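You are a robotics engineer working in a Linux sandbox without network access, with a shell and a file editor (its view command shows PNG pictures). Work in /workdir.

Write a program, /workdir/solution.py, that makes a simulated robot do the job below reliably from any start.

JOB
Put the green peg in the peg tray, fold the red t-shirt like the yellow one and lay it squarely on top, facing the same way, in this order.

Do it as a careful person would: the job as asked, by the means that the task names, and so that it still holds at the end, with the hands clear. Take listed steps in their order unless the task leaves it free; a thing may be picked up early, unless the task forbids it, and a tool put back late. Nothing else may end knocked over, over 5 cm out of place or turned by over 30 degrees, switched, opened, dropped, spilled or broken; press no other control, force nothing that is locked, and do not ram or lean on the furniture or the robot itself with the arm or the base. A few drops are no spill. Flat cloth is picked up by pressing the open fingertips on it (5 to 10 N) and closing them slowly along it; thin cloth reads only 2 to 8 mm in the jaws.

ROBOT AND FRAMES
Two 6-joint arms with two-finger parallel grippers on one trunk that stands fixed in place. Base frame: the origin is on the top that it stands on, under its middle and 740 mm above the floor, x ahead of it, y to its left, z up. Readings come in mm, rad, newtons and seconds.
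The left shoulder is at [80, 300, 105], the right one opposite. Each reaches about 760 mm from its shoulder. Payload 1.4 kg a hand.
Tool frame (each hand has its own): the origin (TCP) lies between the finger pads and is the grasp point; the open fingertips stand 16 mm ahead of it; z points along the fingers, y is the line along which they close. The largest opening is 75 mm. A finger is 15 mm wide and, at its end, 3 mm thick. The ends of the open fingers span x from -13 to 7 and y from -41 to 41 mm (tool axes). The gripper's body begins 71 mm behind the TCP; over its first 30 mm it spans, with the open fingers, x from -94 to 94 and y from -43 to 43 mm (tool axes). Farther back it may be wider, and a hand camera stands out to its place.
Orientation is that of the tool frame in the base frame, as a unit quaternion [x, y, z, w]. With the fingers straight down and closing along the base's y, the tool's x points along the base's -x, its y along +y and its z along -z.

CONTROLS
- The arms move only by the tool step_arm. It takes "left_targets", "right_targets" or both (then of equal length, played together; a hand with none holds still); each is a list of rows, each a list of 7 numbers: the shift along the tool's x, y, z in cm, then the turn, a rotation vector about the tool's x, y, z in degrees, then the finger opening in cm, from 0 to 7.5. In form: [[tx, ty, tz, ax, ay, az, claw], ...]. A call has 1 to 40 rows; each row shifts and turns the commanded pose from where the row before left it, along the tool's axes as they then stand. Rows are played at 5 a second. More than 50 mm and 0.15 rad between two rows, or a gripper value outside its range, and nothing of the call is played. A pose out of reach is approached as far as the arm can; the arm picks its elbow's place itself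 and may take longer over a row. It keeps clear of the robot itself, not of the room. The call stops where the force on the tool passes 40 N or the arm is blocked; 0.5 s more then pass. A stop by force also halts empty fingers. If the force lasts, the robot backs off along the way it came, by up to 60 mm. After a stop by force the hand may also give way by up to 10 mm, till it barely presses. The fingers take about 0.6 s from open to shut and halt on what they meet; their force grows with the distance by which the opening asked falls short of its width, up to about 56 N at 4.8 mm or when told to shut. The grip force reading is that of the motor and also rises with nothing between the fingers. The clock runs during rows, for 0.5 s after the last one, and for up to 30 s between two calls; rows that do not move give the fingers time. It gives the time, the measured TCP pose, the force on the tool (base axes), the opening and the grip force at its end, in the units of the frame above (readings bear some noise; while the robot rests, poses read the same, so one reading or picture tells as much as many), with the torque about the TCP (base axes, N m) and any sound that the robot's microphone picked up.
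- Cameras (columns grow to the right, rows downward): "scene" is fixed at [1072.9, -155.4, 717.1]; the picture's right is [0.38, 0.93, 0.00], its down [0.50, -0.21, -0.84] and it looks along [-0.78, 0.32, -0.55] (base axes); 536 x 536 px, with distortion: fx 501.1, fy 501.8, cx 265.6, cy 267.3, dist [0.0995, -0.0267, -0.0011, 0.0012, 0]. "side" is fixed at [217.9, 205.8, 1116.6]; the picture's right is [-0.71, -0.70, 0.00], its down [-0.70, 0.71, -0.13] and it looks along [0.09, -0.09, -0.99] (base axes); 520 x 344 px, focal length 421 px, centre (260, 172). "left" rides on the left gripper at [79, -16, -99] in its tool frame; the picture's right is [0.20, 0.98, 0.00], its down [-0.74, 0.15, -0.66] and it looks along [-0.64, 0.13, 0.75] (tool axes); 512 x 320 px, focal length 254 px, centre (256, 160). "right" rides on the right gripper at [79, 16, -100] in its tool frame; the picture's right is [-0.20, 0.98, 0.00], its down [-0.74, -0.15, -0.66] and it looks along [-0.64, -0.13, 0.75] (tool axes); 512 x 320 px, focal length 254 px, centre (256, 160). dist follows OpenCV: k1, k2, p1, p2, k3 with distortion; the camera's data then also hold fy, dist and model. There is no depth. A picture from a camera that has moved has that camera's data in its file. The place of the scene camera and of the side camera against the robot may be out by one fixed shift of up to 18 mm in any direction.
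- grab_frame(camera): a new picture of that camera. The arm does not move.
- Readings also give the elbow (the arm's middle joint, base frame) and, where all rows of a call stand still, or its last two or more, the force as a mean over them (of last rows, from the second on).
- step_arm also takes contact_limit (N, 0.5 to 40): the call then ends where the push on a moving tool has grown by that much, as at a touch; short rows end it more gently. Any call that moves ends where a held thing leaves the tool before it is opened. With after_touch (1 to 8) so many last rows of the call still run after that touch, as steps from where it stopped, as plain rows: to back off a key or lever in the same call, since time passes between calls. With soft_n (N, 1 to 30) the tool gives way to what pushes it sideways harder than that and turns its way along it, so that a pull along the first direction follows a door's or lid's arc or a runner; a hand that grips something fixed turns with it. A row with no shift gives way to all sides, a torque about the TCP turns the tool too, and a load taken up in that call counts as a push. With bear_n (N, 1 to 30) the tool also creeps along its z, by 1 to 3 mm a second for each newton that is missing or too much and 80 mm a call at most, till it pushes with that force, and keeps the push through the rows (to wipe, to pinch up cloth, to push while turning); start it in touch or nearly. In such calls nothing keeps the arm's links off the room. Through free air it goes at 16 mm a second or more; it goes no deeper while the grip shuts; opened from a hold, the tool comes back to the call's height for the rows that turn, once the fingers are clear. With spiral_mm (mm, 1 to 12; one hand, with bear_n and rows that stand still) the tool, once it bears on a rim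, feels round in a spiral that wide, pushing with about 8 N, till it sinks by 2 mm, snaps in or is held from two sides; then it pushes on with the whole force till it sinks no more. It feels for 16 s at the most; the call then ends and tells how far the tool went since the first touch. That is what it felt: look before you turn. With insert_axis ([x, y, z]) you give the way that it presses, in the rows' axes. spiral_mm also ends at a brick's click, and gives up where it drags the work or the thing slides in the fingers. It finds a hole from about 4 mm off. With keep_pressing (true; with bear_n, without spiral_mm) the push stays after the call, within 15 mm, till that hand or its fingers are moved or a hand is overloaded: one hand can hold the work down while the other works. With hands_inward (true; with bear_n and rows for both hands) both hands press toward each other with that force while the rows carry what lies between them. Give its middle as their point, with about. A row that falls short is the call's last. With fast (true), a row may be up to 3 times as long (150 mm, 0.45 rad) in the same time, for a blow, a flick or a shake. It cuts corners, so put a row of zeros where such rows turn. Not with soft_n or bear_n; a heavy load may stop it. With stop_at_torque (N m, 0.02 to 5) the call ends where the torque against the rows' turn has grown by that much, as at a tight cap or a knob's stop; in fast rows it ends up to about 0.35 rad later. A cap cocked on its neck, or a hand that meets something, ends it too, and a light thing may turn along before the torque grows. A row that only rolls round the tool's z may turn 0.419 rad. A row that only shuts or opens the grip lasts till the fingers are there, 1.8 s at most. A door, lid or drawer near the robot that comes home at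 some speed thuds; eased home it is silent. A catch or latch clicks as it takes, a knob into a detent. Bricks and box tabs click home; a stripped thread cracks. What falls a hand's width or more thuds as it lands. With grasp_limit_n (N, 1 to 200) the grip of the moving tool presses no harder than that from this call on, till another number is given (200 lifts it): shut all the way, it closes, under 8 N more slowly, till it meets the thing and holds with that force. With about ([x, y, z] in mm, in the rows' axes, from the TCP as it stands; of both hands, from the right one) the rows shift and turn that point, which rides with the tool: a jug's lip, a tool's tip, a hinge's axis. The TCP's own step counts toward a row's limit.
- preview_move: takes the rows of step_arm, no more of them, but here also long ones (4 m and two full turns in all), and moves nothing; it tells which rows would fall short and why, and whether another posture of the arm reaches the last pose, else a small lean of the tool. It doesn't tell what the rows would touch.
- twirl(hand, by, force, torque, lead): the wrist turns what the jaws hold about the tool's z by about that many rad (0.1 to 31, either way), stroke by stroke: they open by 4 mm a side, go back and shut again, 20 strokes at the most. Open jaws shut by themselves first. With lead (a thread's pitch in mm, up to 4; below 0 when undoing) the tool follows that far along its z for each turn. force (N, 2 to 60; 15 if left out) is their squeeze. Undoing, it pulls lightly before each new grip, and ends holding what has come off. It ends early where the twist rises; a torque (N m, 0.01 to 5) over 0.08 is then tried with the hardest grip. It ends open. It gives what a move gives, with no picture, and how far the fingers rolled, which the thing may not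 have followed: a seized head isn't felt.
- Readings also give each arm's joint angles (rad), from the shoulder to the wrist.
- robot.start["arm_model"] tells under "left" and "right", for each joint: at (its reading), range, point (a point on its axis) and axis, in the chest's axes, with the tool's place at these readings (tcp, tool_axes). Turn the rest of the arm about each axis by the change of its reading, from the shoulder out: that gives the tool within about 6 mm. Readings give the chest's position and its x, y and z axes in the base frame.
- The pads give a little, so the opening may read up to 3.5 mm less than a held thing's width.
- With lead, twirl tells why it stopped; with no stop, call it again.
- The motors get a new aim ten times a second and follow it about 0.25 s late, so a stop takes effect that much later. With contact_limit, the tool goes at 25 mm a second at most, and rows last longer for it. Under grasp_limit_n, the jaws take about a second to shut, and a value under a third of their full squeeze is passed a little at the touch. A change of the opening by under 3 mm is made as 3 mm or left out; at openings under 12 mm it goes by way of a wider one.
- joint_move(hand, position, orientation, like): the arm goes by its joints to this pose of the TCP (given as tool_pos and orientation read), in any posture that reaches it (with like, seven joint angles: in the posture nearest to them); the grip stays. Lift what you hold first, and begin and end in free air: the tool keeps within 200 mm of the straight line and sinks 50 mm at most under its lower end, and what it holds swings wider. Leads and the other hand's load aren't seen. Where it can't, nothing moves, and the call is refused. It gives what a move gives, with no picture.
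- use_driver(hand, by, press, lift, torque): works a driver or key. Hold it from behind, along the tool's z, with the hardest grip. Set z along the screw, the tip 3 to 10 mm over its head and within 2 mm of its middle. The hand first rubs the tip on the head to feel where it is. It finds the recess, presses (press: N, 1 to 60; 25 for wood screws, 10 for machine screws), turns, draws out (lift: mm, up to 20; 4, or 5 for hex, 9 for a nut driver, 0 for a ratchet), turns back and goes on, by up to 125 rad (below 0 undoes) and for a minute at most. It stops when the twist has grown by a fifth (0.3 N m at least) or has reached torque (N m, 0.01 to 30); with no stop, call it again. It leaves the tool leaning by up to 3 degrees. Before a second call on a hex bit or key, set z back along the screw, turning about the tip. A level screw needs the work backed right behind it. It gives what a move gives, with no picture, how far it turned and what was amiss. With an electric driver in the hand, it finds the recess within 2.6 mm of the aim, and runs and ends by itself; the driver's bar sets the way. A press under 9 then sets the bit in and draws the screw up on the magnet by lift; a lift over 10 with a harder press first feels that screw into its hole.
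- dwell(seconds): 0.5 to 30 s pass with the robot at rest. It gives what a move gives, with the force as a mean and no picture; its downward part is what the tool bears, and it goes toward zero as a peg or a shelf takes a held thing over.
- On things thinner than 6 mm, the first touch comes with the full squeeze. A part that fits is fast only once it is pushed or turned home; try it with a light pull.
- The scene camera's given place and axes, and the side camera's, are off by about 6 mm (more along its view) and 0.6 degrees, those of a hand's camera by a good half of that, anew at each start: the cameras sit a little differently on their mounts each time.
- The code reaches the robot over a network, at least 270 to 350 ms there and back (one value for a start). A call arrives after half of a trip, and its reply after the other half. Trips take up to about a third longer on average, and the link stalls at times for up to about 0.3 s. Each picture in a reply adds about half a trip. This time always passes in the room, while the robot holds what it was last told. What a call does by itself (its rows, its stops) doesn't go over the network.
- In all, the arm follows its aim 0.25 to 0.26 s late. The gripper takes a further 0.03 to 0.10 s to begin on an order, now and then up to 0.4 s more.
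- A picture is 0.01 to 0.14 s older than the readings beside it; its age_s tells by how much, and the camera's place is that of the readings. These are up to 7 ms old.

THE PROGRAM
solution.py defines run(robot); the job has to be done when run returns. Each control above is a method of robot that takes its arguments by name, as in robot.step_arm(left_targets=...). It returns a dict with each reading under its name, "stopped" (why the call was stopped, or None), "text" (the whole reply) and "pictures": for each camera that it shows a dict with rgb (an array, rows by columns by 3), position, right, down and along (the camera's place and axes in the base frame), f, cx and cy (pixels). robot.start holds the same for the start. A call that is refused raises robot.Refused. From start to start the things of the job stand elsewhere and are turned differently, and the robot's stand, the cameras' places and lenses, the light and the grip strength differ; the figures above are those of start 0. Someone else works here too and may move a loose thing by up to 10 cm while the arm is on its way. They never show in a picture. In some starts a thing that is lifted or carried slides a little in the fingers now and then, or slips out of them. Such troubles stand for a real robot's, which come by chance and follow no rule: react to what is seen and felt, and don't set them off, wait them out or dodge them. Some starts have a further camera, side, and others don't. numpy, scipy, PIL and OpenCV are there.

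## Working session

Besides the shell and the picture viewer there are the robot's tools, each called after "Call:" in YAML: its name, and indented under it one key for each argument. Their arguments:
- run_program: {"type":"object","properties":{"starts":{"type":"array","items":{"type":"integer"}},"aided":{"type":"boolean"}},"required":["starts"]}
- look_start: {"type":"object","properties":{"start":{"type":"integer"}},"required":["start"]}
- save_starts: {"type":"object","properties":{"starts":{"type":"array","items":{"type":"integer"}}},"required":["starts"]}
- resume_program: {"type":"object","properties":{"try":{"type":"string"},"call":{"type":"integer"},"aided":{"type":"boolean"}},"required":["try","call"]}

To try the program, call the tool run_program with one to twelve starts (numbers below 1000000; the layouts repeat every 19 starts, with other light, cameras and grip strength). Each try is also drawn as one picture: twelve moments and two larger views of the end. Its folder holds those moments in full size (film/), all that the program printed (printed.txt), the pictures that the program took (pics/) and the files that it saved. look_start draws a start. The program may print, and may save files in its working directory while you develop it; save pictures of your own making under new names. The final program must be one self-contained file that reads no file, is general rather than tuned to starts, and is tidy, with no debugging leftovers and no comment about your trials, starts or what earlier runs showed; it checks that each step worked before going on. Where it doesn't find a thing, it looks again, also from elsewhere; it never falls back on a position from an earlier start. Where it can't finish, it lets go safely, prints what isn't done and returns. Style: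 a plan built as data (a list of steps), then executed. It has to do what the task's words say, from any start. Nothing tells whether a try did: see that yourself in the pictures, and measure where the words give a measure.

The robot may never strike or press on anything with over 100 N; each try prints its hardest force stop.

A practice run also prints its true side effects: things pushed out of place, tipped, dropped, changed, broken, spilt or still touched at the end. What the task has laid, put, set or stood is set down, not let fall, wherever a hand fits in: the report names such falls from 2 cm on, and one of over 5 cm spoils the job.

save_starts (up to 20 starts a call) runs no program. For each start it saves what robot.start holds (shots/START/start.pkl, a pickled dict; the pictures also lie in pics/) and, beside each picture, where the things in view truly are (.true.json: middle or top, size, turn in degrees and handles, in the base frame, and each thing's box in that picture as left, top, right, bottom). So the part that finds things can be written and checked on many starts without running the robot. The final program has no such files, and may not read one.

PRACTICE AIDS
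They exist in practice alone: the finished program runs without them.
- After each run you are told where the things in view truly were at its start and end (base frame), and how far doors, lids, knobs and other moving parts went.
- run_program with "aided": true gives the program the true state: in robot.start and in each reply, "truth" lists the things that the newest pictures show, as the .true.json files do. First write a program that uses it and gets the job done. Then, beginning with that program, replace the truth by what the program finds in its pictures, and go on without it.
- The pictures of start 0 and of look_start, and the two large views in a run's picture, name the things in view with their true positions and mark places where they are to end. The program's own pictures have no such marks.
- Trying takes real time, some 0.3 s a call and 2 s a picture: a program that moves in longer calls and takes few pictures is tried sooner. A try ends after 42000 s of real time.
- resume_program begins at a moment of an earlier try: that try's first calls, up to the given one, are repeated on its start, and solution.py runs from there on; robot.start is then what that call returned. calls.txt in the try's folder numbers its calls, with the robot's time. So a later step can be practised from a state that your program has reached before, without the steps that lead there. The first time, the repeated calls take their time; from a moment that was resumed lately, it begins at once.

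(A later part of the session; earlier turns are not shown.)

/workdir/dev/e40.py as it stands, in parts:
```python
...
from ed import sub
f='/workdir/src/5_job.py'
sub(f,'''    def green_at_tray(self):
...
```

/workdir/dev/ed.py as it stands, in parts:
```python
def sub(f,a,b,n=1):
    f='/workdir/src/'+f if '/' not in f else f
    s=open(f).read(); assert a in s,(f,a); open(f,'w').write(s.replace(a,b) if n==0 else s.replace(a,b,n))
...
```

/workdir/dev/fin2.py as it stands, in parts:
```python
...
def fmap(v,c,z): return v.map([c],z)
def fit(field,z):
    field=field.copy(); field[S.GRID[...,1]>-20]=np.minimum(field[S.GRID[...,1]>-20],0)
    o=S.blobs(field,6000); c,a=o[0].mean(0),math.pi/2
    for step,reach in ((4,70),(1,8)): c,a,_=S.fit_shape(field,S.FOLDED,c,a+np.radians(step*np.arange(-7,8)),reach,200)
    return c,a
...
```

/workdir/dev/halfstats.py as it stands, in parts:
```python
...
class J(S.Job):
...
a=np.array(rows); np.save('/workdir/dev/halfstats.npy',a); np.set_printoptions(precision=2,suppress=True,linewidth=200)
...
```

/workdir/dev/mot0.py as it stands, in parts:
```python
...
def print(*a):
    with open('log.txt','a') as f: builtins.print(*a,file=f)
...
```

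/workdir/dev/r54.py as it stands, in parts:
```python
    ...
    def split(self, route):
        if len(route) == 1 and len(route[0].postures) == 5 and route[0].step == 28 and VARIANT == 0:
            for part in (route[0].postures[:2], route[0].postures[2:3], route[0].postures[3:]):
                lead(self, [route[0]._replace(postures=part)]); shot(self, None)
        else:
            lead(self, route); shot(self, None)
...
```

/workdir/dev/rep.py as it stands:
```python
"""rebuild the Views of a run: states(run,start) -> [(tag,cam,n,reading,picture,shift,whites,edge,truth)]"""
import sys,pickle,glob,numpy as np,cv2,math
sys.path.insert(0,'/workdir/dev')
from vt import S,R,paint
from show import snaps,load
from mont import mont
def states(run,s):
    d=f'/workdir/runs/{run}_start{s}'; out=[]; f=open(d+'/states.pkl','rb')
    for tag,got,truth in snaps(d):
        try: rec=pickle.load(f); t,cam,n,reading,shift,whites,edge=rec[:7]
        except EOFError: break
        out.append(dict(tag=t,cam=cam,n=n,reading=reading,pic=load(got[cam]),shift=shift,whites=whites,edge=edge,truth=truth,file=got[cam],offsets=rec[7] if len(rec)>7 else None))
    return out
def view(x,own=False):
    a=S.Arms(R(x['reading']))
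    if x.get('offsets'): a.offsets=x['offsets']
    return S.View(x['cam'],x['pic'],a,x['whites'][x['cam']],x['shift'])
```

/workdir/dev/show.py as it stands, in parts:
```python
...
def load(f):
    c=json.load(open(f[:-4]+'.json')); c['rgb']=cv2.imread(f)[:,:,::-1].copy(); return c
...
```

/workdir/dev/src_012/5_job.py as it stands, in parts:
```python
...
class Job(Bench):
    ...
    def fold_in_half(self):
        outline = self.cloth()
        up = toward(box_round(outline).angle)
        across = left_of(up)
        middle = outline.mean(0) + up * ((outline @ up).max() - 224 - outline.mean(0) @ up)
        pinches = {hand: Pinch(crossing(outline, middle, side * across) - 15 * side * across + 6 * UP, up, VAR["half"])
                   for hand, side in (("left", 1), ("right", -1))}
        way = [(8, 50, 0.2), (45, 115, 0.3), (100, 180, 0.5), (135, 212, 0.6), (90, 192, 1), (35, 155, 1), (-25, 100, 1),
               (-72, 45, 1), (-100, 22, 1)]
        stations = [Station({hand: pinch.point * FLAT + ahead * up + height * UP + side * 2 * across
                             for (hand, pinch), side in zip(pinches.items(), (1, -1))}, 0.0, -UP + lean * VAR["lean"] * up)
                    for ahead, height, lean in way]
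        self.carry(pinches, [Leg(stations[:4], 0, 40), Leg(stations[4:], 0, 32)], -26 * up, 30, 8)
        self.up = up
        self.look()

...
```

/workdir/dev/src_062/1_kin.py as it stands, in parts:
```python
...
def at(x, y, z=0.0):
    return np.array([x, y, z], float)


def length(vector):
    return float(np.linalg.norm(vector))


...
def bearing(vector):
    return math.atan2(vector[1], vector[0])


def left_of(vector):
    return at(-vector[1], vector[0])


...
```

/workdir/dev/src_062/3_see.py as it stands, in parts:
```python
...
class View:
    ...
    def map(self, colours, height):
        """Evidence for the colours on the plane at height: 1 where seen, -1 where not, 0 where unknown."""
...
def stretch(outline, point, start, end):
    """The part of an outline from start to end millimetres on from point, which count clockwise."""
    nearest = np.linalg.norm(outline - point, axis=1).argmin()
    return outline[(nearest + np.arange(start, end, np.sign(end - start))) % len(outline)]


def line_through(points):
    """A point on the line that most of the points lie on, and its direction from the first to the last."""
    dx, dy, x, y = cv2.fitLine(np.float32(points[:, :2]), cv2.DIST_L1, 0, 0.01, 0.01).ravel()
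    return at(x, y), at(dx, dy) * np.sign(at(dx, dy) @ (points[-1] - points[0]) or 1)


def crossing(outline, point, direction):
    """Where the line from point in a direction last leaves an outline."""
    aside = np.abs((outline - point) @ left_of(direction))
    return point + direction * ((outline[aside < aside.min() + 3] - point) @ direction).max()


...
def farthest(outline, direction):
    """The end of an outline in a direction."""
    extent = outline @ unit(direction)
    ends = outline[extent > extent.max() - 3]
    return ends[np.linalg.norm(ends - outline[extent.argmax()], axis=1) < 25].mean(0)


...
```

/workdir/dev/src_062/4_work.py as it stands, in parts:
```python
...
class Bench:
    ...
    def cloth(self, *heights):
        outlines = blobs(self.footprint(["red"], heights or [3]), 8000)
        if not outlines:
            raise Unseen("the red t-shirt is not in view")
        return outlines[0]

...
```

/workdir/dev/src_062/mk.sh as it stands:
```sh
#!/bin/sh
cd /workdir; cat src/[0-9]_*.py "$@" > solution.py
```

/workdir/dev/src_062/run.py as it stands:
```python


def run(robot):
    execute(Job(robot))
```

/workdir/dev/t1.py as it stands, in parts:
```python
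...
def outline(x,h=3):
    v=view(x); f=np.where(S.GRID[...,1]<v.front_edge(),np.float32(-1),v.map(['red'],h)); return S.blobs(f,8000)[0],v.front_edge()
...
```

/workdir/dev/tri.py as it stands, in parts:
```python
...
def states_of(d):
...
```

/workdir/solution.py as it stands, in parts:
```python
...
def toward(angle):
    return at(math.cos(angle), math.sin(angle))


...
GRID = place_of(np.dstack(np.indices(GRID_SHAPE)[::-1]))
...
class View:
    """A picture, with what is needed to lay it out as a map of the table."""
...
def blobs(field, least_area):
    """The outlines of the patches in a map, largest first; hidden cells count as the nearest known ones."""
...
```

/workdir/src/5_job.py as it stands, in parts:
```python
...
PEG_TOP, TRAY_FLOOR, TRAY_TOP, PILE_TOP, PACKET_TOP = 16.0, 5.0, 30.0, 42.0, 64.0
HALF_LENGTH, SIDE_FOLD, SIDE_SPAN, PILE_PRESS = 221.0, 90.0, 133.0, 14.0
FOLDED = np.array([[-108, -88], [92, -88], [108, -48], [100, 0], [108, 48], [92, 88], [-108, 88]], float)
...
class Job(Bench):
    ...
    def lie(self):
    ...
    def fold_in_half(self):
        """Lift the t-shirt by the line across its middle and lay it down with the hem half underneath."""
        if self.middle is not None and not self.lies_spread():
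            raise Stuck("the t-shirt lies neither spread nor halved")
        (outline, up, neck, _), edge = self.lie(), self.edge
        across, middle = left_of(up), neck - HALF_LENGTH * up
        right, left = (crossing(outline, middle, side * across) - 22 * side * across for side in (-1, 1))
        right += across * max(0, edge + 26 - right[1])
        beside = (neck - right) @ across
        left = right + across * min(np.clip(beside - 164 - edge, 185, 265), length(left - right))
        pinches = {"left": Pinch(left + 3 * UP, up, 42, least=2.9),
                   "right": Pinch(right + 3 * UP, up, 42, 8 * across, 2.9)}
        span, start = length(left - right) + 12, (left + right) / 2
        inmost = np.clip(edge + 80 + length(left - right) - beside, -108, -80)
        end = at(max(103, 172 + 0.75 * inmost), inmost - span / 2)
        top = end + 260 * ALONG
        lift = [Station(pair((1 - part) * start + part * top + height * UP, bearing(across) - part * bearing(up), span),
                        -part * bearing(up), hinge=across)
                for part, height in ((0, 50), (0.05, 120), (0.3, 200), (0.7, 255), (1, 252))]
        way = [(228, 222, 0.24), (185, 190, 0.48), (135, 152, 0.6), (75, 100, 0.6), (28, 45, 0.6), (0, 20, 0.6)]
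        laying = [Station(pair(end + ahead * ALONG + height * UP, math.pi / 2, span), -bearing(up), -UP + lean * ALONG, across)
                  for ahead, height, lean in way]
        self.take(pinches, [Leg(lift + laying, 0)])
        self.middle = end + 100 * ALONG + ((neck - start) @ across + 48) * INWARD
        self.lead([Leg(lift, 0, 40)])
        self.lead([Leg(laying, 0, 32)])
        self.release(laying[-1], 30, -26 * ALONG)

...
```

```bash
cd /workdir; for d in runs/068_start*; do echo $d $(stat -c %y $d/pics/000_scene.png | cut -c12-19) $(stat -c %y $d/film.png | cut -c12-19); done; nproc
cat > dev/hs2.py <<'E'
import sys,os
src=open('/workdir/dev/halfstats.py').read().split("rows=[]")[0]
exec(src)
from multiprocessing import Pool
def one(d):
    s=d.split('start')[1]; run=d.split('/')[-1][:3]
    try:
        fs=sorted(glob.glob(d+'/pics/*.png'))
        sp,hv,lay=states_of(d)
        js=J(sp[2]); L=js.lie(); j=J(hv[2]); o=j.cloth(8); x0=np.percentile(o[:,0],3)
        fold,side=S.line_through(S.stretch(o,S.crossing(o,S.at(x0+100,j.edge+130),-S.ALONG),-100,60)); up=-S.left_of(side)
        c,cl=COL(hv[2],fold+side*((S.at(0,j.edge+125)-fold)@side)+212*up+8*S.UP,up,50)
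        HL=221 if run=='068' else 219
        ac=S.left_of(L.up); mid=L.neck-HL*L.up
        r,l=(S.crossing(L.outline,mid,k*ac) for k in (-1,1))
        corner=S.farthest(L.outline,S.at(-1,-0.8))
        seam,a1=S.line_through(S.stretch(L.outline,corner,-40,-190)); hem,a2=S.line_through(S.stretch(L.outline,corner,40,190))
        top=[((L.outline[np.abs((L.outline-L.neck)@ac-k)<6]-L.neck)@L.up).max() for k in (-40,40,90,140)]
        return [int(s),(c-fold)@up-(HL-219),cl,L.length,math.degrees(S.bearing(L.up)),math.degrees(S.bearing(a1)),math.degrees(S.bearing(-S.left_of(a2))),L.neck[0],L.neck[1]-js.edge,r[1]-js.edge,S.length(l-r),(L.neck-r)@ac,js.edge,*top]
    except Exception as e: print(s,'skip',str(e)[:50]); return None
ds=[d for run in runs for d in sorted(glob.glob(f'/workdir/runs/{run}_start*'))]
with Pool(4) as p: a=np.array([r for r in p.map(one,ds) if r])
np.save('/workdir/dev/hs2.npy',a); np.set_printoptions(precision=0,suppress=True,linewidth=200,threshold=99999)
names='start collar cl len up seam hem neckx necky righty width beside edge t-40 t40 t90 t140'.split(); print(names)
b=a[np.argsort(a[:,1])]; b2=b.copy(); b2[:,2]*=100; print(b2)
g=a[a[:,2]>0.2]; print({n:round(float(v),2) for n,v in zip(names,np.corrcoef(g.T)[1])})
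E
timeout 240 python3 dev/hs2.py 062 063 065 068 2>&1 | tail -64
```

```text
runs/068_start635 00:00:00 00:00:00
runs/068_start636 00:00:00 00:00:00
runs/068_start637 00:00:00 00:00:00
runs/068_start638 00:00:00 00:00:00
runs/068_start639 00:00:00 00:00:00
runs/068_start640 00:00:00 00:00:00
runs/068_start641 00:00:00 00:00:00
runs/068_start642 00:00:00 00:00:00
runs/068_start643 00:00:00 00:00:00
runs/068_start644 00:00:00 00:00:00
runs/068_start645 00:00:00 00:00:00
runs/068_start646 00:00:00 00:00:00
2
638 skip list index out of range
['start', 'collar', 'cl', 'len', 'up', 'seam', 'hem', 'neckx', 'necky', 'righty', 'width', 'beside', 'edge', 't-40', 't40', 't90', 't140']
[[ 640.  194.   61.  434.  -13.  -12.  -13.  474.   54.    0.  319.  105. -345.  -17.  -17.  -42.  -61.]
 [ 622.  200.   68.  436.  -13.  -13.  -13.  465.   95.   38.  318.  109. -375.  -17.   -9.   -6.  -29.]
 [ 604.  202.   51.  430.  -14.  -15.  -13.  471.  105.   45.  321.  114. -383.  -14.   -7.   -4.  -27.]
 [ 613.  202.   69.  428.  -15.  -16.  -14.  422.   77.   24.  325.  113. -323.  -18.   -9.  -32.  -55.]
 [ 615.  206.   63.  423.  -13.  -15.  -11.  498.  104.   52.  317.  105. -381.  -19.  -15.  -42.  -62.]
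 [ 601.  206.   68.  433.  -11.  -11.  -10.  498.   99.   42.  315.  101. -389.  -16.  -13.  -38.  -61.]
 [ 637.  206.   49.  433.  -11.  -12.  -11.  478.   99.   42.  319.  102. -385.  -17.   -7.  -35.  -57.]
 [ 628.  206.   61.  434.  -16.  -15.  -18.  464.   94.   44.  325.  116. -367.  -15.  -14.  -10.  -35.]
 [ 630.  206.   52.  432.  -13.  -14.  -12.  460.   80.   26.  322.  106. -323.  -16.   -8.  -29.  -55.]
 [ 645.  208.   70.  431.  -11.  -12.  -10.  481.  108.   43.  324.  111. -383.  -18.  -25.  -53.  -76.]
 [ 631.  208.   29.  430.  -15.  -16.  -15.  473.   63.   22.  315.  102. -323.  -16.   -6.   -6.  -31.]
 [ 641.  208.   50.  431.  -13.  -13.  -13.  472.   93.   47.  315.   98. -379.  -18.  -12.  -36.  -62.]
 [ 618.  208.   52.  428.  -12.  -13.  -12.  462.   95.   46.  319.   98. -381.  -17.  -13.   -4.  -28.]
 [ 625.  208.   80.  406.  -19.  -18.  -19.  435.   84.   36.  325.  124. -389.  -13.  -10.  -12.  -38.]
 [ 619.  208.   30.  428.  -15.  -15.  -15.  469.   73.   33.  308.  102. -331.  -15.   -6.  -12.  -43.]
 [ 644.  210.   66.  434.  -13.  -13.  -12.  478.  101.   41.  322.  111. -337.  -16.  -10.  -39.  -62.]
 [ 611.  210.   57.  409.  -12.  -12.  -11.  476.   83.   24.  318.  105. -317.  -16.   -7.   -4.  -28.]
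 [ 623.  210.   50.  429.  -14.  -15.  -13.  462.   95.   48.  319.  103. -371.  -15.  -13.  -42.  -61.]
 [ 602.  210.   68.  436.   -9.   -9.   -9.  468.   86.   19.  318.  103. -321.  -17.  -12.  -42.  -63.]
 [ 617.  210.   75.  434.  -11.  -11.  -11.  498.  114.   53.  317.  106. -383.  -18.  -12.  -41.  -62.]
 [ 621.  210.   49.  407.  -10.  -11.   -8.  456.   72.   13.  315.   97. -331.  -16.  -21.  -46.  -67.]
 [ 616.  210.   50.  423.  -13.  -13.  -13.  470.   81.   26.  316.  106. -339.  -19.   -5.   -3.  -29.]
 [ 614.  212.   29.  426.  -12.  -12.  -12.  469.   76.   27.  315.   97. -333.  -16.   -7.   -0.  -19.]
 [ 626.  212.   48.  435.   -9.  -10.   -9.  476.  101.   36.  319.  101. -383.  -17.  -24.  -51.  -72.]
 [ 635.  212.   40.  420.   -4.   -6.   -3.  496.   88.   15.  311.   89. -329.  -16.  -16.  -37.  -52.]
 [ 600.  212.   32.  426.  -14.  -15.  -13.  463.   70.   19.  315.  105. -341.  -14.   -9.  -24.  -49.]
 [ 639.  212.   64.  416.   -9.   -9.   -8.  455.  112.   53.  310.   93. -369.  -18.   -2.  -22.  -37.]
 [ 603.  212.   61.  438.  -12.  -10.  -13.  465.  114.   57.  303.  104. -389.  -17.   -9.   -4.  -25.]
 [ 632.  212.   62.  431.  -15.  -16.  -14.  437.   75.   28.  322.  106. -341.  -15.   -8.  -25.  -49.]
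 [ 610.  212.   26.  437.  -13.  -13.  -13.  472.   90.   37.  322.  104. -393.  -16.   -6.  -22.  -47.]
 [ 605.  212.   59.  430.  -13.  -13.  -12.  442.   93.   42.  321.  102. -375.  -14.  -20.  -48.  -67.]
 [ 634.  212.   68.  431.  -10.  -10.  -10.  510.  105.   33.  323.  111. -381.  -16.  -24.  -53.  -76.]
 [ 629.  212.   82.  400.  -14.  -18.  -10.  458.   87.   44.  321.  100. -383.  -19.   -9.   -1.  -21.]
 [ 609.  214.   67.  425.  -14.  -15.  -14.  456.  103.   60.  307.  100. -405.  -12.  -10.   -5.  -37.]
 [ 636.  214.   59.  427.  -13.  -14.  -13.  500.   96.   40.  322.  108. -375.  -14.   -9.   -3.  -27.]
 [ 608.  214.   62.  430.  -19.  -20.  -17.  437.   92.   57.  313.  112. -393.  -13.  -10.   -9.  -37.]
 [ 620.  216.   45.  432.  -14.  -16.  -12.  475.  103.   52.  319.  107. -377.  -16.   -9.  -29.  -50.]
 [ 643.  216.   62.  431.   -8.   -8.   -8.  460.  100.   30.  321.  102. -389.  -15.  -20.  -50.  -69.]
 [ 646.  216.   65.  404.  -13.  -14.  -13.  454.  103.   54.  316.  102. -397.  -22.  -10.  -38.  -60.]
 [ 606.  216.   47.  406.  -10.  -12.   -8.  458.  101.   42.  321.   98. -395.  -22.  -13.  -35.  -53.]
 [ 607.  218.   45.  435.   -6.   -6.   -6.  494.  100.   27.  322.   96. -371.  -19.  -20.  -44.  -66.]
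 [ 612.  222.   64.  424.  -18.  -19.  -16.  449.   62.   31.  311.  102. -325.  -19.   -5.    2.  -25.]
 [ 627.  222.   67.  426.  -14.  -15.  -13.  454.   99.   52.  316.  103. -403.  -15.  -11.  -40.  -65.]
 [ 633.  222.   56.  428.  -15.  -15.  -15.  462.   73.   32.  312.  100. -347.  -15.   -8.  -20.  -43.]
 [ 642.  222.   64.  428.  -11.  -12.  -10.  457.   96.   41.  313.   99. -369.  -15.   -8.  -37.  -59.]
 [ 599.  224.   39.  423.  -14.  -15.  -13.  417.   85.   51.  311.   89. -393.  -16.   -7.  -20.  -46.]
 [ 624.  226.   42.  419.   -9.   -9.   -9.  445.   98.   41.  315.   94. -387.  -15.  -12.  -38.  -59.]]
{'start': -0.05, 'collar': 1.0, 'cl': -0.13, 'len': -0.22, 'up': 0.1, 'seam': 0.05, 'hem': 0.14, 'neckx': -0.25, 'necky': 0.13, 'righty': 0.28, 'width': -0.33, 'beside': -0.46, 'edge': -0.23, 't-40': 0.05, 't40': 0.08, 't90': -0.05, 't140': -0.05}
```

```bash
cd /workdir; python3 - <<'E'
import sys; sys.path.insert(0,'dev')
from ed import sub
sub('5_job.py','''        across, middle = left_of(up), neck - HALF_LENGTH * up
''','''        across = left_of(up)
        skew = (neck - crossing(outline, neck - HALF_LENGTH * up, -across)) @ across - NECK_FROM_SEAM
        middle = neck - (HALF_LENGTH + np.clip(0.35 * skew, -4, 5)) * up
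''')
sub('5_job.py','HALF_LENGTH, SIDE_FOLD, SIDE_SPAN, PILE_PRESS = 221.0, 90.0, 133.0, 14.0','HALF_LENGTH, NECK_FROM_SEAM, SIDE_FOLD, SIDE_SPAN, PILE_PRESS = 221.0, 103.0, 90.0, 133.0, 14.0')
sub('5_job.py','''        """Lift the t-shirt by the line across its middle and lay it down with the hem half underneath."""
''','''        """Lift the t-shirt by the line across its middle and lay it down with the hem half underneath.

        Where the collar half lies skewed, the collar's middle falls back behind its tip, and the line moves with it.
        """
''')
E
sed -n 1,12p src/5_job.py
src/mk.sh src/dbg.py dev/r21.py; timeout 100 python3 dev/fake2.py 1 2 5 | grep "WARN\|SETB\|SHORT\|Not done\|Error\|Done"; src/mk.sh src/run.py; cp solution.py dev/solution_069.py; diff dev/solution_068.py solution.py; python3 -c "import solution"
```

```text
# ----------------------------------------------------------------------------------- the job

PEG_SIZE, TRAY_SIZE, PILE_SIZE = (100.0, 18.0), (150.0, 85.0), (216.0, 176.0)
PEG_TOP, TRAY_FLOOR, TRAY_TOP, PILE_TOP, PACKET_TOP = 16.0, 5.0, 30.0, 42.0, 64.0
HALF_LENGTH, NECK_FROM_SEAM, SIDE_FOLD, SIDE_SPAN, PILE_PRESS = 221.0, 103.0, 90.0, 133.0, 14.0
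FOLDED = np.array([[-108, -88], [92, -88], [108, -48], [100, 0], [108, 48], [92, 88], [-108, 88]], float)

# How far from the fingertips the hand camera still shows the end of a thing that they hold.
HELD_IN_VIEW = 65.0

Done.
Done.
Done.
WARN open_heap OWN left [276.2 -22.8 116.6]
919c919
< HALF_LENGTH, SIDE_FOLD, SIDE_SPAN, PILE_PRESS = 221.0, 90.0, 133.0, 14.0
---
> HALF_LENGTH, NECK_FROM_SEAM, SIDE_FOLD, SIDE_SPAN, PILE_PRESS = 221.0, 103.0, 90.0, 133.0, 14.0
1227c1227,1230
<         """Lift the t-shirt by the line across its middle and lay it down with the hem half underneath."""
---
>         """Lift the t-shirt by the line across its middle and lay it down with the hem half underneath.
> 
>         Where the collar half lies skewed, the collar's middle falls back behind its tip, and the line moves with it.
>         """
1231c1234,1236
<         across, middle = left_of(up), neck - HALF_LENGTH * up
---
>         across = left_of(up)
>         skew = (neck - crossing(outline, neck - HALF_LENGTH * up, -across)) @ across - NECK_FROM_SEAM
>         middle = neck - (HALF_LENGTH + np.clip(0.35 * skew, -4, 5)) * up
```

Call:
run_program:
  starts: [647,648,649,650,651,652]

```text
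start 647: the program ran to its end; ended at 254 s after 108 calls; force stops 0; side effects: none; picture: runs/069_start647/film.png
truly, at the start (base frame, mm): green peg middle [206.0, -194.0, 8.0], turned 13.0 degrees; peg tray top [354.0, 400.0, 5.0], turned 45.0 degrees; red t-shirt middle [334.0, 126.0, 26.0], its own corners (two of the hem, then the upper outer ends) [[331.0, 145.0, 1.0], [298.0, 87.0, 1.0], [278.0, 50.0, 5.0], [365.0, 220.0, 1.0]], the middle of its top edge [235.0, 68.0, 1.0], 24% lying open; peg tray middle [354.0, 400.0, 15.0], turned 45.0 degrees; blue peg middle [342.0, 420.0, 13.0], turned 48.0 degrees; folded yellow t-shirt middle [573.0, 264.0, 31.0], turned 41.0 degrees; folded blue t-shirt middle [575.0, 263.0, 10.0], turned 38.0 degrees
truly, at the end (base frame, mm): green peg middle [348.0, 385.0, 13.0], turned 44.0 degrees; peg tray top [354.0, 400.0, 5.0], turned 45.0 degrees; red t-shirt middle [569.0, 256.0, 53.0], its own corners (two of the hem, then the upper outer ends) [[521.0, 304.0, 43.0], [535.0, 330.0, 45.0], [524.0, 251.0, 55.0], [589.0, 310.0, 42.0]], the middle of its top edge [476.0, 334.0, 45.0], 29% lying open; blue peg middle [342.0, 420.0, 13.0], turned 48.0 degrees; peg tray middle [354.0, 400.0, 15.0], turned 45.0 degrees
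Done.

start 648: the program ran to its end; ended at 285 s after 121 calls; force stops 0; side effects: none; picture: runs/069_start648/film.png
truly, at the start (base frame, mm): green peg middle [263.0, -172.0, 8.0], turned -179.0 degrees; peg tray top [401.0, 439.0, 5.0], turned 61.0 degrees; red t-shirt middle [369.0, 138.0, 26.0], its own corners (two of the hem, then the upper outer ends) [[369.0, 157.0, 1.0], [328.0, 104.0, 1.0], [302.0, 70.0, 5.0], [414.0, 226.0, 1.0]], the middle of its top edge [262.0, 95.0, 1.0], 24% lying open; peg tray middle [401.0, 439.0, 15.0], turned 61.0 degrees; blue peg middle [384.0, 454.0, 13.0], turned 64.0 degrees; folded yellow t-shirt middle [663.0, 351.0, 31.0], turned 50.0 degrees; folded blue t-shirt middle [658.0, 347.0, 10.0], turned 47.0 degrees
truly, at the end (base frame, mm): green peg middle [415.0, 431.0, 13.0], turned 64.0 degrees; peg tray top [401.0, 439.0, 5.0], turned 61.0 degrees; red t-shirt middle [649.0, 344.0, 53.0], its own corners (two of the hem, then the upper outer ends) [[574.0, 393.0, 43.0], [599.0, 398.0, 43.0], [610.0, 327.0, 51.0], [659.0, 394.0, 43.0]], the middle of its top edge [558.0, 422.0, 46.0], 28% lying open; blue peg middle [384.0, 454.0, 13.0], turned 64.0 degrees; peg tray middle [401.0, 439.0, 15.0], turned 61.0 degrees
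Done.

start 649: the program ran to its end; ended at 277 s after 129 calls; force stops 0; side effects: none; picture: runs/069_start649/film.png
truly, at the start (base frame, mm): green peg middle [315.0, -24.0, 8.0], turned 12.0 degrees; peg tray top [390.0, 568.0, 5.0], turned 9.0 degrees; red t-shirt middle [294.0, 173.0, 26.0], its own corners (two of the hem, then the upper outer ends) [[281.0, 187.0, 1.0], [284.0, 121.0, 1.0], [287.0, 78.0, 5.0], [270.0, 269.0, 1.0]], the middle of its top edge [241.0, 71.0, 1.0], 24% lying open; peg tray middle [390.0, 568.0, 15.0], turned 9.0 degrees; folded yellow t-shirt middle [660.0, 421.0, 31.0], turned 41.0 degrees; folded blue t-shirt middle [661.0, 420.0, 10.0], turned 39.0 degrees; blue peg middle [391.0, 590.0, 13.0], turned 12.0 degrees
truly, at the end (base frame, mm): green peg middle [386.0, 552.0, 13.0], turned 9.0 degrees; peg tray top [390.0, 568.0, 5.0], turned 9.0 degrees; red t-shirt middle [646.0, 412.0, 53.0], its own corners (two of the hem, then the upper outer ends) [[583.0, 457.0, 43.0], [582.0, 498.0, 43.0], [601.0, 396.0, 51.0], [649.0, 460.0, 42.0]], the middle of its top edge [547.0, 471.0, 44.0], 28% lying open; blue peg middle [391.0, 590.0, 13.0], turned 12.0 degrees; peg tray middle [390.0, 568.0, 15.0], turned 9.0 degrees
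Done.

start 650: the program ran to its end; ended at 338 s after 158 calls; force stops 0; side effects: none; picture: runs/069_start650/film.png
truly, at the start (base frame, mm): green peg middle [235.0, -58.0, 8.0], turned 9.0 degrees; peg tray top [349.0, 503.0, 5.0], turned 50.0 degrees; red t-shirt middle [322.0, 81.0, 26.0], its own corners (two of the hem, then the upper outer ends) [[316.0, 99.0, 1.0], [296.0, 35.0, 1.0], [283.0, -5.0, 5.0], [333.0, 179.0, 1.0]], the middle of its top edge [237.0, 4.0, 1.0], 24% lying open; peg tray middle [349.0, 503.0, 15.0], turned 50.0 degrees; folded yellow t-shirt middle [615.0, 364.0, 31.0], turned 46.0 degrees; folded blue t-shirt middle [614.0, 361.0, 10.0], turned 43.0 degrees; blue peg middle [336.0, 521.0, 13.0], turned 53.0 degrees
truly, at the end (base frame, mm): green peg middle [351.0, 495.0, 13.0], turned 49.0 degrees; peg tray top [349.0, 503.0, 5.0], turned 50.0 degrees; red t-shirt middle [625.0, 351.0, 53.0], its own corners (two of the hem, then the upper outer ends) [[554.0, 404.0, 43.0], [557.0, 445.0, 43.0], [566.0, 344.0, 52.0], [641.0, 393.0, 43.0]], the middle of its top edge [542.0, 425.0, 51.0], 27% lying open; blue peg middle [336.0, 521.0, 13.0], turned 53.0 degrees; peg tray middle [349.0, 503.0, 15.0], turned 50.0 degrees
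Done.

start 651: the program ran to its end; ended at 251 s after 111 calls; force stops 0; side effects: none; picture: runs/069_start651/film.png
truly, at the start (base frame, mm): green peg middle [181.0, -95.0, 8.0], turned 174.0 degrees; peg tray top [321.0, 423.0, 5.0], turned 76.0 degrees; red t-shirt middle [230.0, 71.0, 26.0], its own corners (two of the hem, then the upper outer ends) [[219.0, 87.0, 1.0], [213.0, 20.0, 1.0], [210.0, -22.0, 5.0], [219.0, 169.0, 1.0]], the middle of its top edge [163.0, -23.0, 1.0], 24% lying open; folded yellow t-shirt middle [541.0, 309.0, 31.0], turned 52.0 degrees; folded blue t-shirt middle [536.0, 304.0, 10.0], turned 50.0 degrees; peg tray middle [321.0, 423.0, 15.0], turned 76.0 degrees; blue peg middle [301.0, 433.0, 13.0], turned 79.0 degrees
truly, at the end (base frame, mm): green peg middle [329.0, 420.0, 13.0], turned -103.0 degrees; peg tray top [321.0, 423.0, 5.0], turned 76.0 degrees; red t-shirt middle [539.0, 298.0, 53.0], its own corners (two of the hem, then the upper outer ends) [[448.0, 328.0, 44.0], [467.0, 364.0, 44.0], [468.0, 297.0, 58.0], [555.0, 306.0, 47.0]], the middle of its top edge [455.0, 372.0, 52.0], 29% lying open; blue peg middle [301.0, 433.0, 13.0], turned 79.0 degrees; peg tray middle [321.0, 423.0, 15.0], turned 76.0 degrees
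Done.

start 652: the program ran to its end; ended at 298 s after 132 calls; force stops 0; side effects: none; picture: runs/069_start652/film.png
truly, at the start (base frame, mm): green peg middle [191.0, -144.0, 8.0], turned 41.0 degrees; peg tray top [422.0, 605.0, 5.0], turned 17.0 degrees; red t-shirt middle [394.0, 234.0, 26.0], its own corners (two of the hem, then the upper outer ends) [[389.0, 253.0, 1.0], [361.0, 192.0, 1.0], [344.0, 153.0, 5.0], [416.0, 331.0, 1.0]], the middle of its top edge [300.0, 168.0, 1.0], 24% lying open; folded yellow t-shirt middle [658.0, 424.0, 31.0], turned 53.0 degrees; folded blue t-shirt middle [652.0, 419.0, 10.0], turned 50.0 degrees; peg tray middle [422.0, 605.0, 15.0], turned 17.0 degrees; blue peg middle [420.0, 627.0, 13.0], turned 20.0 degrees
truly, at the end (base frame, mm): green peg middle [426.0, 590.0, 13.0], turned -162.0 degrees; peg tray top [422.0, 605.0, 5.0], turned 17.0 degrees; red t-shirt middle [666.0, 408.0, 52.0], its own corners (two of the hem, then the upper outer ends) [[610.0, 440.0, 43.0], [597.0, 484.0, 43.0], [616.0, 407.0, 51.0], [678.0, 444.0, 44.0]], the middle of its top edge [564.0, 465.0, 43.0], 30% lying open; blue peg middle [420.0, 627.0, 13.0], turned 20.0 degrees; peg tray middle [422.0, 605.0, 15.0], turned 17.0 degrees
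Done.
```

```bash
cd /workdir; cmp solution.py dev/solution_069.py && echo same; CAM=side python3 dev/fin2.py 069 2>&1 | tail -6
```

```text
same
 647 side  pics 41 edges L R B T (+ = outside the yellow 176x216):   +6   +1   +2  +11  extremes  +11   +5   +6  +17  size 192 239 collar  -4   +0 0.59 yaw 93
 648 side  pics 49 edges L R B T (+ = outside the yellow 176x216):   +9   +0   -8  +16  extremes  +13   +2   +1  +22  size 191 239 collar  -4   +0 0.47 yaw 95
 649 side  pics 53 edges L R B T (+ = outside the yellow 176x216):  +11   +1   +0   +7  extremes  +14   +4   +5  +13  size 194 233 collar  -4   -0 0.55 yaw 95
 650 side  pics 69 edges L R B T (+ = outside the yellow 176x216):   +2   +6   +4   -2  extremes   +3   +9   +7   +8  size 188 231 collar  +4   +0 0.81 yaw 88
 651 side  pics 43 edges L R B T (+ = outside the yellow 176x216):  +16   +3   +9   -4  extremes  +19   +6  +23  +11  size 201 250 collar  -4   -0 0.46 yaw 95
 652 side  pics 53 edges L R B T (+ = outside the yellow 176x216):   +9   +9   +8   -1  extremes  +15  +10  +28   +4  size 201 248 collar  +2   -0 0.30 yaw 103
```

View /workdir/dev/o0.png

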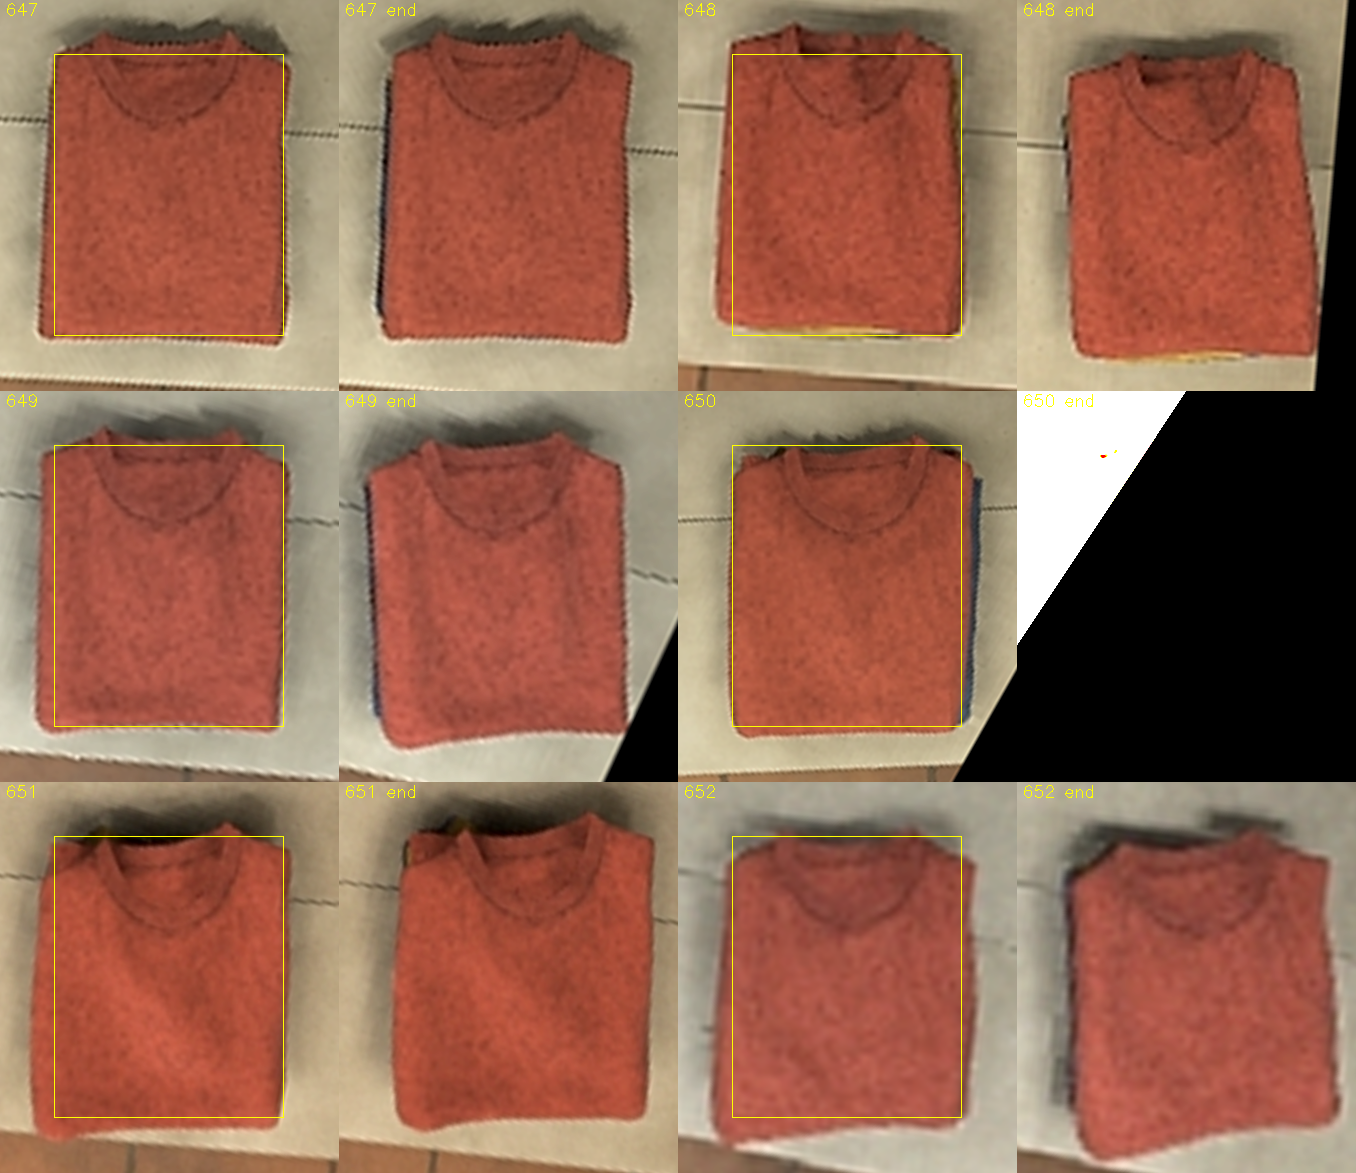

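```bash
cd /workdir; cat > dev/cmp3.py <<'E'
import sys; ds=sys.argv[1:]; sys.argv=['x','none']
exec(open('/workdir/dev/fin2.py').read().split("for d in sorted")[0])
for d in ds:
    fs=sorted(glob.glob('/workdir/runs/'+d+'/pics/*.png')); cam='side'
    hand=max(i for i,f in enumerate(fs) if f.endswith('right.png')); V=lambda f:S.View(cam,load(f),arms)
    pre=V([f for f in fs[:hand] if f.endswith(cam+'.png')][-1]); lay=V([f for f in fs[hand:] if f.endswith(cam+'.png')][0])
    c,a=fit(fmap(pre,'yellow',39),39); up=S.toward(a); rt=-S.left_of(up); out=[]
    for v,col,z in ((pre,'yellow',39),(lay,'red',52)):
        o=S.blobs(fmap(v,col,z)*(S.GRID[...,1]<0),8000)[0]; x,y=(o-c)@rt,(o-c)@up
        out.append(np.array([-x.min(),x.max(),-y.min(),y.max(),np.ptp(x),np.ptp(y)]))
    print(d,'yellow size',out[0][4:].round(),'red size',out[1][4:].round(),'red beyond yellow L R B T, dW dL',(out[1]-out[0]).round())
E
timeout 90 python3 dev/cmp3.py 065_start624 068_start64{3,4,5,6} 069_start6{47,48,49,50,51,52}; cmp solution.py dev/solution_069.py && echo final in place
```

```text
065_start624 yellow size [185. 223.] red size [185. 256.] red beyond yellow L R B T, dW dL [ 4. -5. 23.  9. -0. 33.]
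068_start643 yellow size [184. 224.] red size [199. 232.] red beyond yellow L R B T, dW dL [15.  0. -4. 12. 15.  8.]
068_start644 yellow size [182. 220.] red size [195. 228.] red beyond yellow L R B T, dW dL [ 5.  8. -9. 17. 13.  9.]
068_start645 yellow size [184. 224.] red size [198. 232.] red beyond yellow L R B T, dW dL [ 8.  6.  6.  2. 14.  8.]
068_start646 yellow size [181. 223.] red size [187. 238.] red beyond yellow L R B T, dW dL [-5. 11.  6. 10.  6. 15.]
069_start647 yellow size [184. 225.] red size [192. 239.] red beyond yellow L R B T, dW dL [ 6.  2.  2. 12.  9. 14.]
069_start648 yellow size [185. 224.] red size [191. 239.] red beyond yellow L R B T, dW dL [ 8. -2. -4. 19.  5. 15.]
069_start649 yellow size [185. 223.] red size [194. 233.] red beyond yellow L R B T, dW dL [ 8.  1.  0. 10.  9. 10.]
069_start650 yellow size [182. 221.] red size [188. 231.] red beyond yellow L R B T, dW dL [ 0.  6.  4.  6.  7. 10.]
069_start651 yellow size [184. 225.] red size [201. 250.] red beyond yellow L R B T, dW dL [14.  2. 19.  6. 17. 25.]
069_start652 yellow size [185. 223.] red size [201. 248.] red beyond yellow L R B T, dW dL [11.  6. 23.  2. 16. 25.]
final in place
```

```bash
cd /workdir; for d in runs/068_start* runs/069_start*; do echo "$d grips: $(grep -c "grasp_limit_n.\{0,4\}25" $d/calls.txt) left-tool notes: $(grep -ci 'slip\|left the\|leaves\|thud' $d/calls.txt) | $(ls $d/pics | grep png | sed -n '7,24p' | sed 's/[0-9]*_//; s/.png//' | cut -c1-2 | tr '\n' ' ')"; done; sed -n 8,22p runs/069_start650/calls.txt | cut -c1-160
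```

```text
runs/068_start635 grips: 0 left-tool notes: 0 | si sc si le le le si ri le si ri le si le ri si si sc 
runs/068_start636 grips: 0 left-tool notes: 0 | si sc si le le le si ri le si ri le si le ri si si sc 
runs/068_start637 grips: 0 left-tool notes: 0 | si sc si le le le le si le le le si ri le si ri le si 
runs/068_start638 grips: 0 left-tool notes: 0 | si sc si le le le si sc le le le si le le le si sc ri 
runs/068_start639 grips: 0 left-tool notes: 0 | si sc si le le le si ri le si ri le si le ri si si sc 
runs/068_start640 grips: 0 left-tool notes: 0 | si sc si le le le le si ri le si ri le si le ri si si 
runs/068_start641 grips: 0 left-tool notes: 0 | si sc si le le le si ri le si ri le si le ri si si sc 
runs/068_start642 grips: 0 left-tool notes: 0 | si sc si le le le si si sc si sc si sc si ri le si ri 
runs/068_start643 grips: 0 left-tool notes: 0 | si sc si le le le si ri le si ri le si le ri si si sc 
runs/068_start644 grips: 0 left-tool notes: 0 | si sc si le le le si si sc si sc si sc si sc si sc si 
runs/068_start645 grips: 0 left-tool notes: 0 | si sc si le le le si ri le si ri le si le ri si si sc 
runs/068_start646 grips: 0 left-tool notes: 0 | si sc si le le le si ri le si ri le si le ri si si sc 
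runs/069_start647 grips: 0 left-tool notes: 0 | si sc si le le le si ri le si ri le si le ri si si sc 
runs/069_start648 grips: 0 left-tool notes: 0 | si sc si le le le si ri le si ri le si le ri si si sc 
runs/069_start649 grips: 0 left-tool notes: 0 | si sc si le le le si ri le si ri le si le ri si si sc 
runs/069_start650 grips: 0 left-tool notes: 0 | si sc si le le le si sc le le le si le le le si sc ri 
runs/069_start651 grips: 0 left-tool notes: 0 | si sc si le le le si ri le si ri le si le ri si si sc 
runs/069_start652 grips: 0 left-tool notes: 0 | si sc si le le le si ri le si ri le si le ri si si sc 
8 18.7 s step_arm
9 19.1 s grab_frame
10 22.3 s step_arm
11 22.6 s grab_frame
12 25.5 s step_arm
13 25.9 s grab_frame
14 30.8 s step_arm
15 31.1 s grab_frame
16 31.6 s grab_frame
17 38.6 s step_arm
18 38.9 s grab_frame
19 40.4 s step_arm
20 41.5 s step_arm
21 41.9 s grab_frame
22 46.4 s step_arm
```

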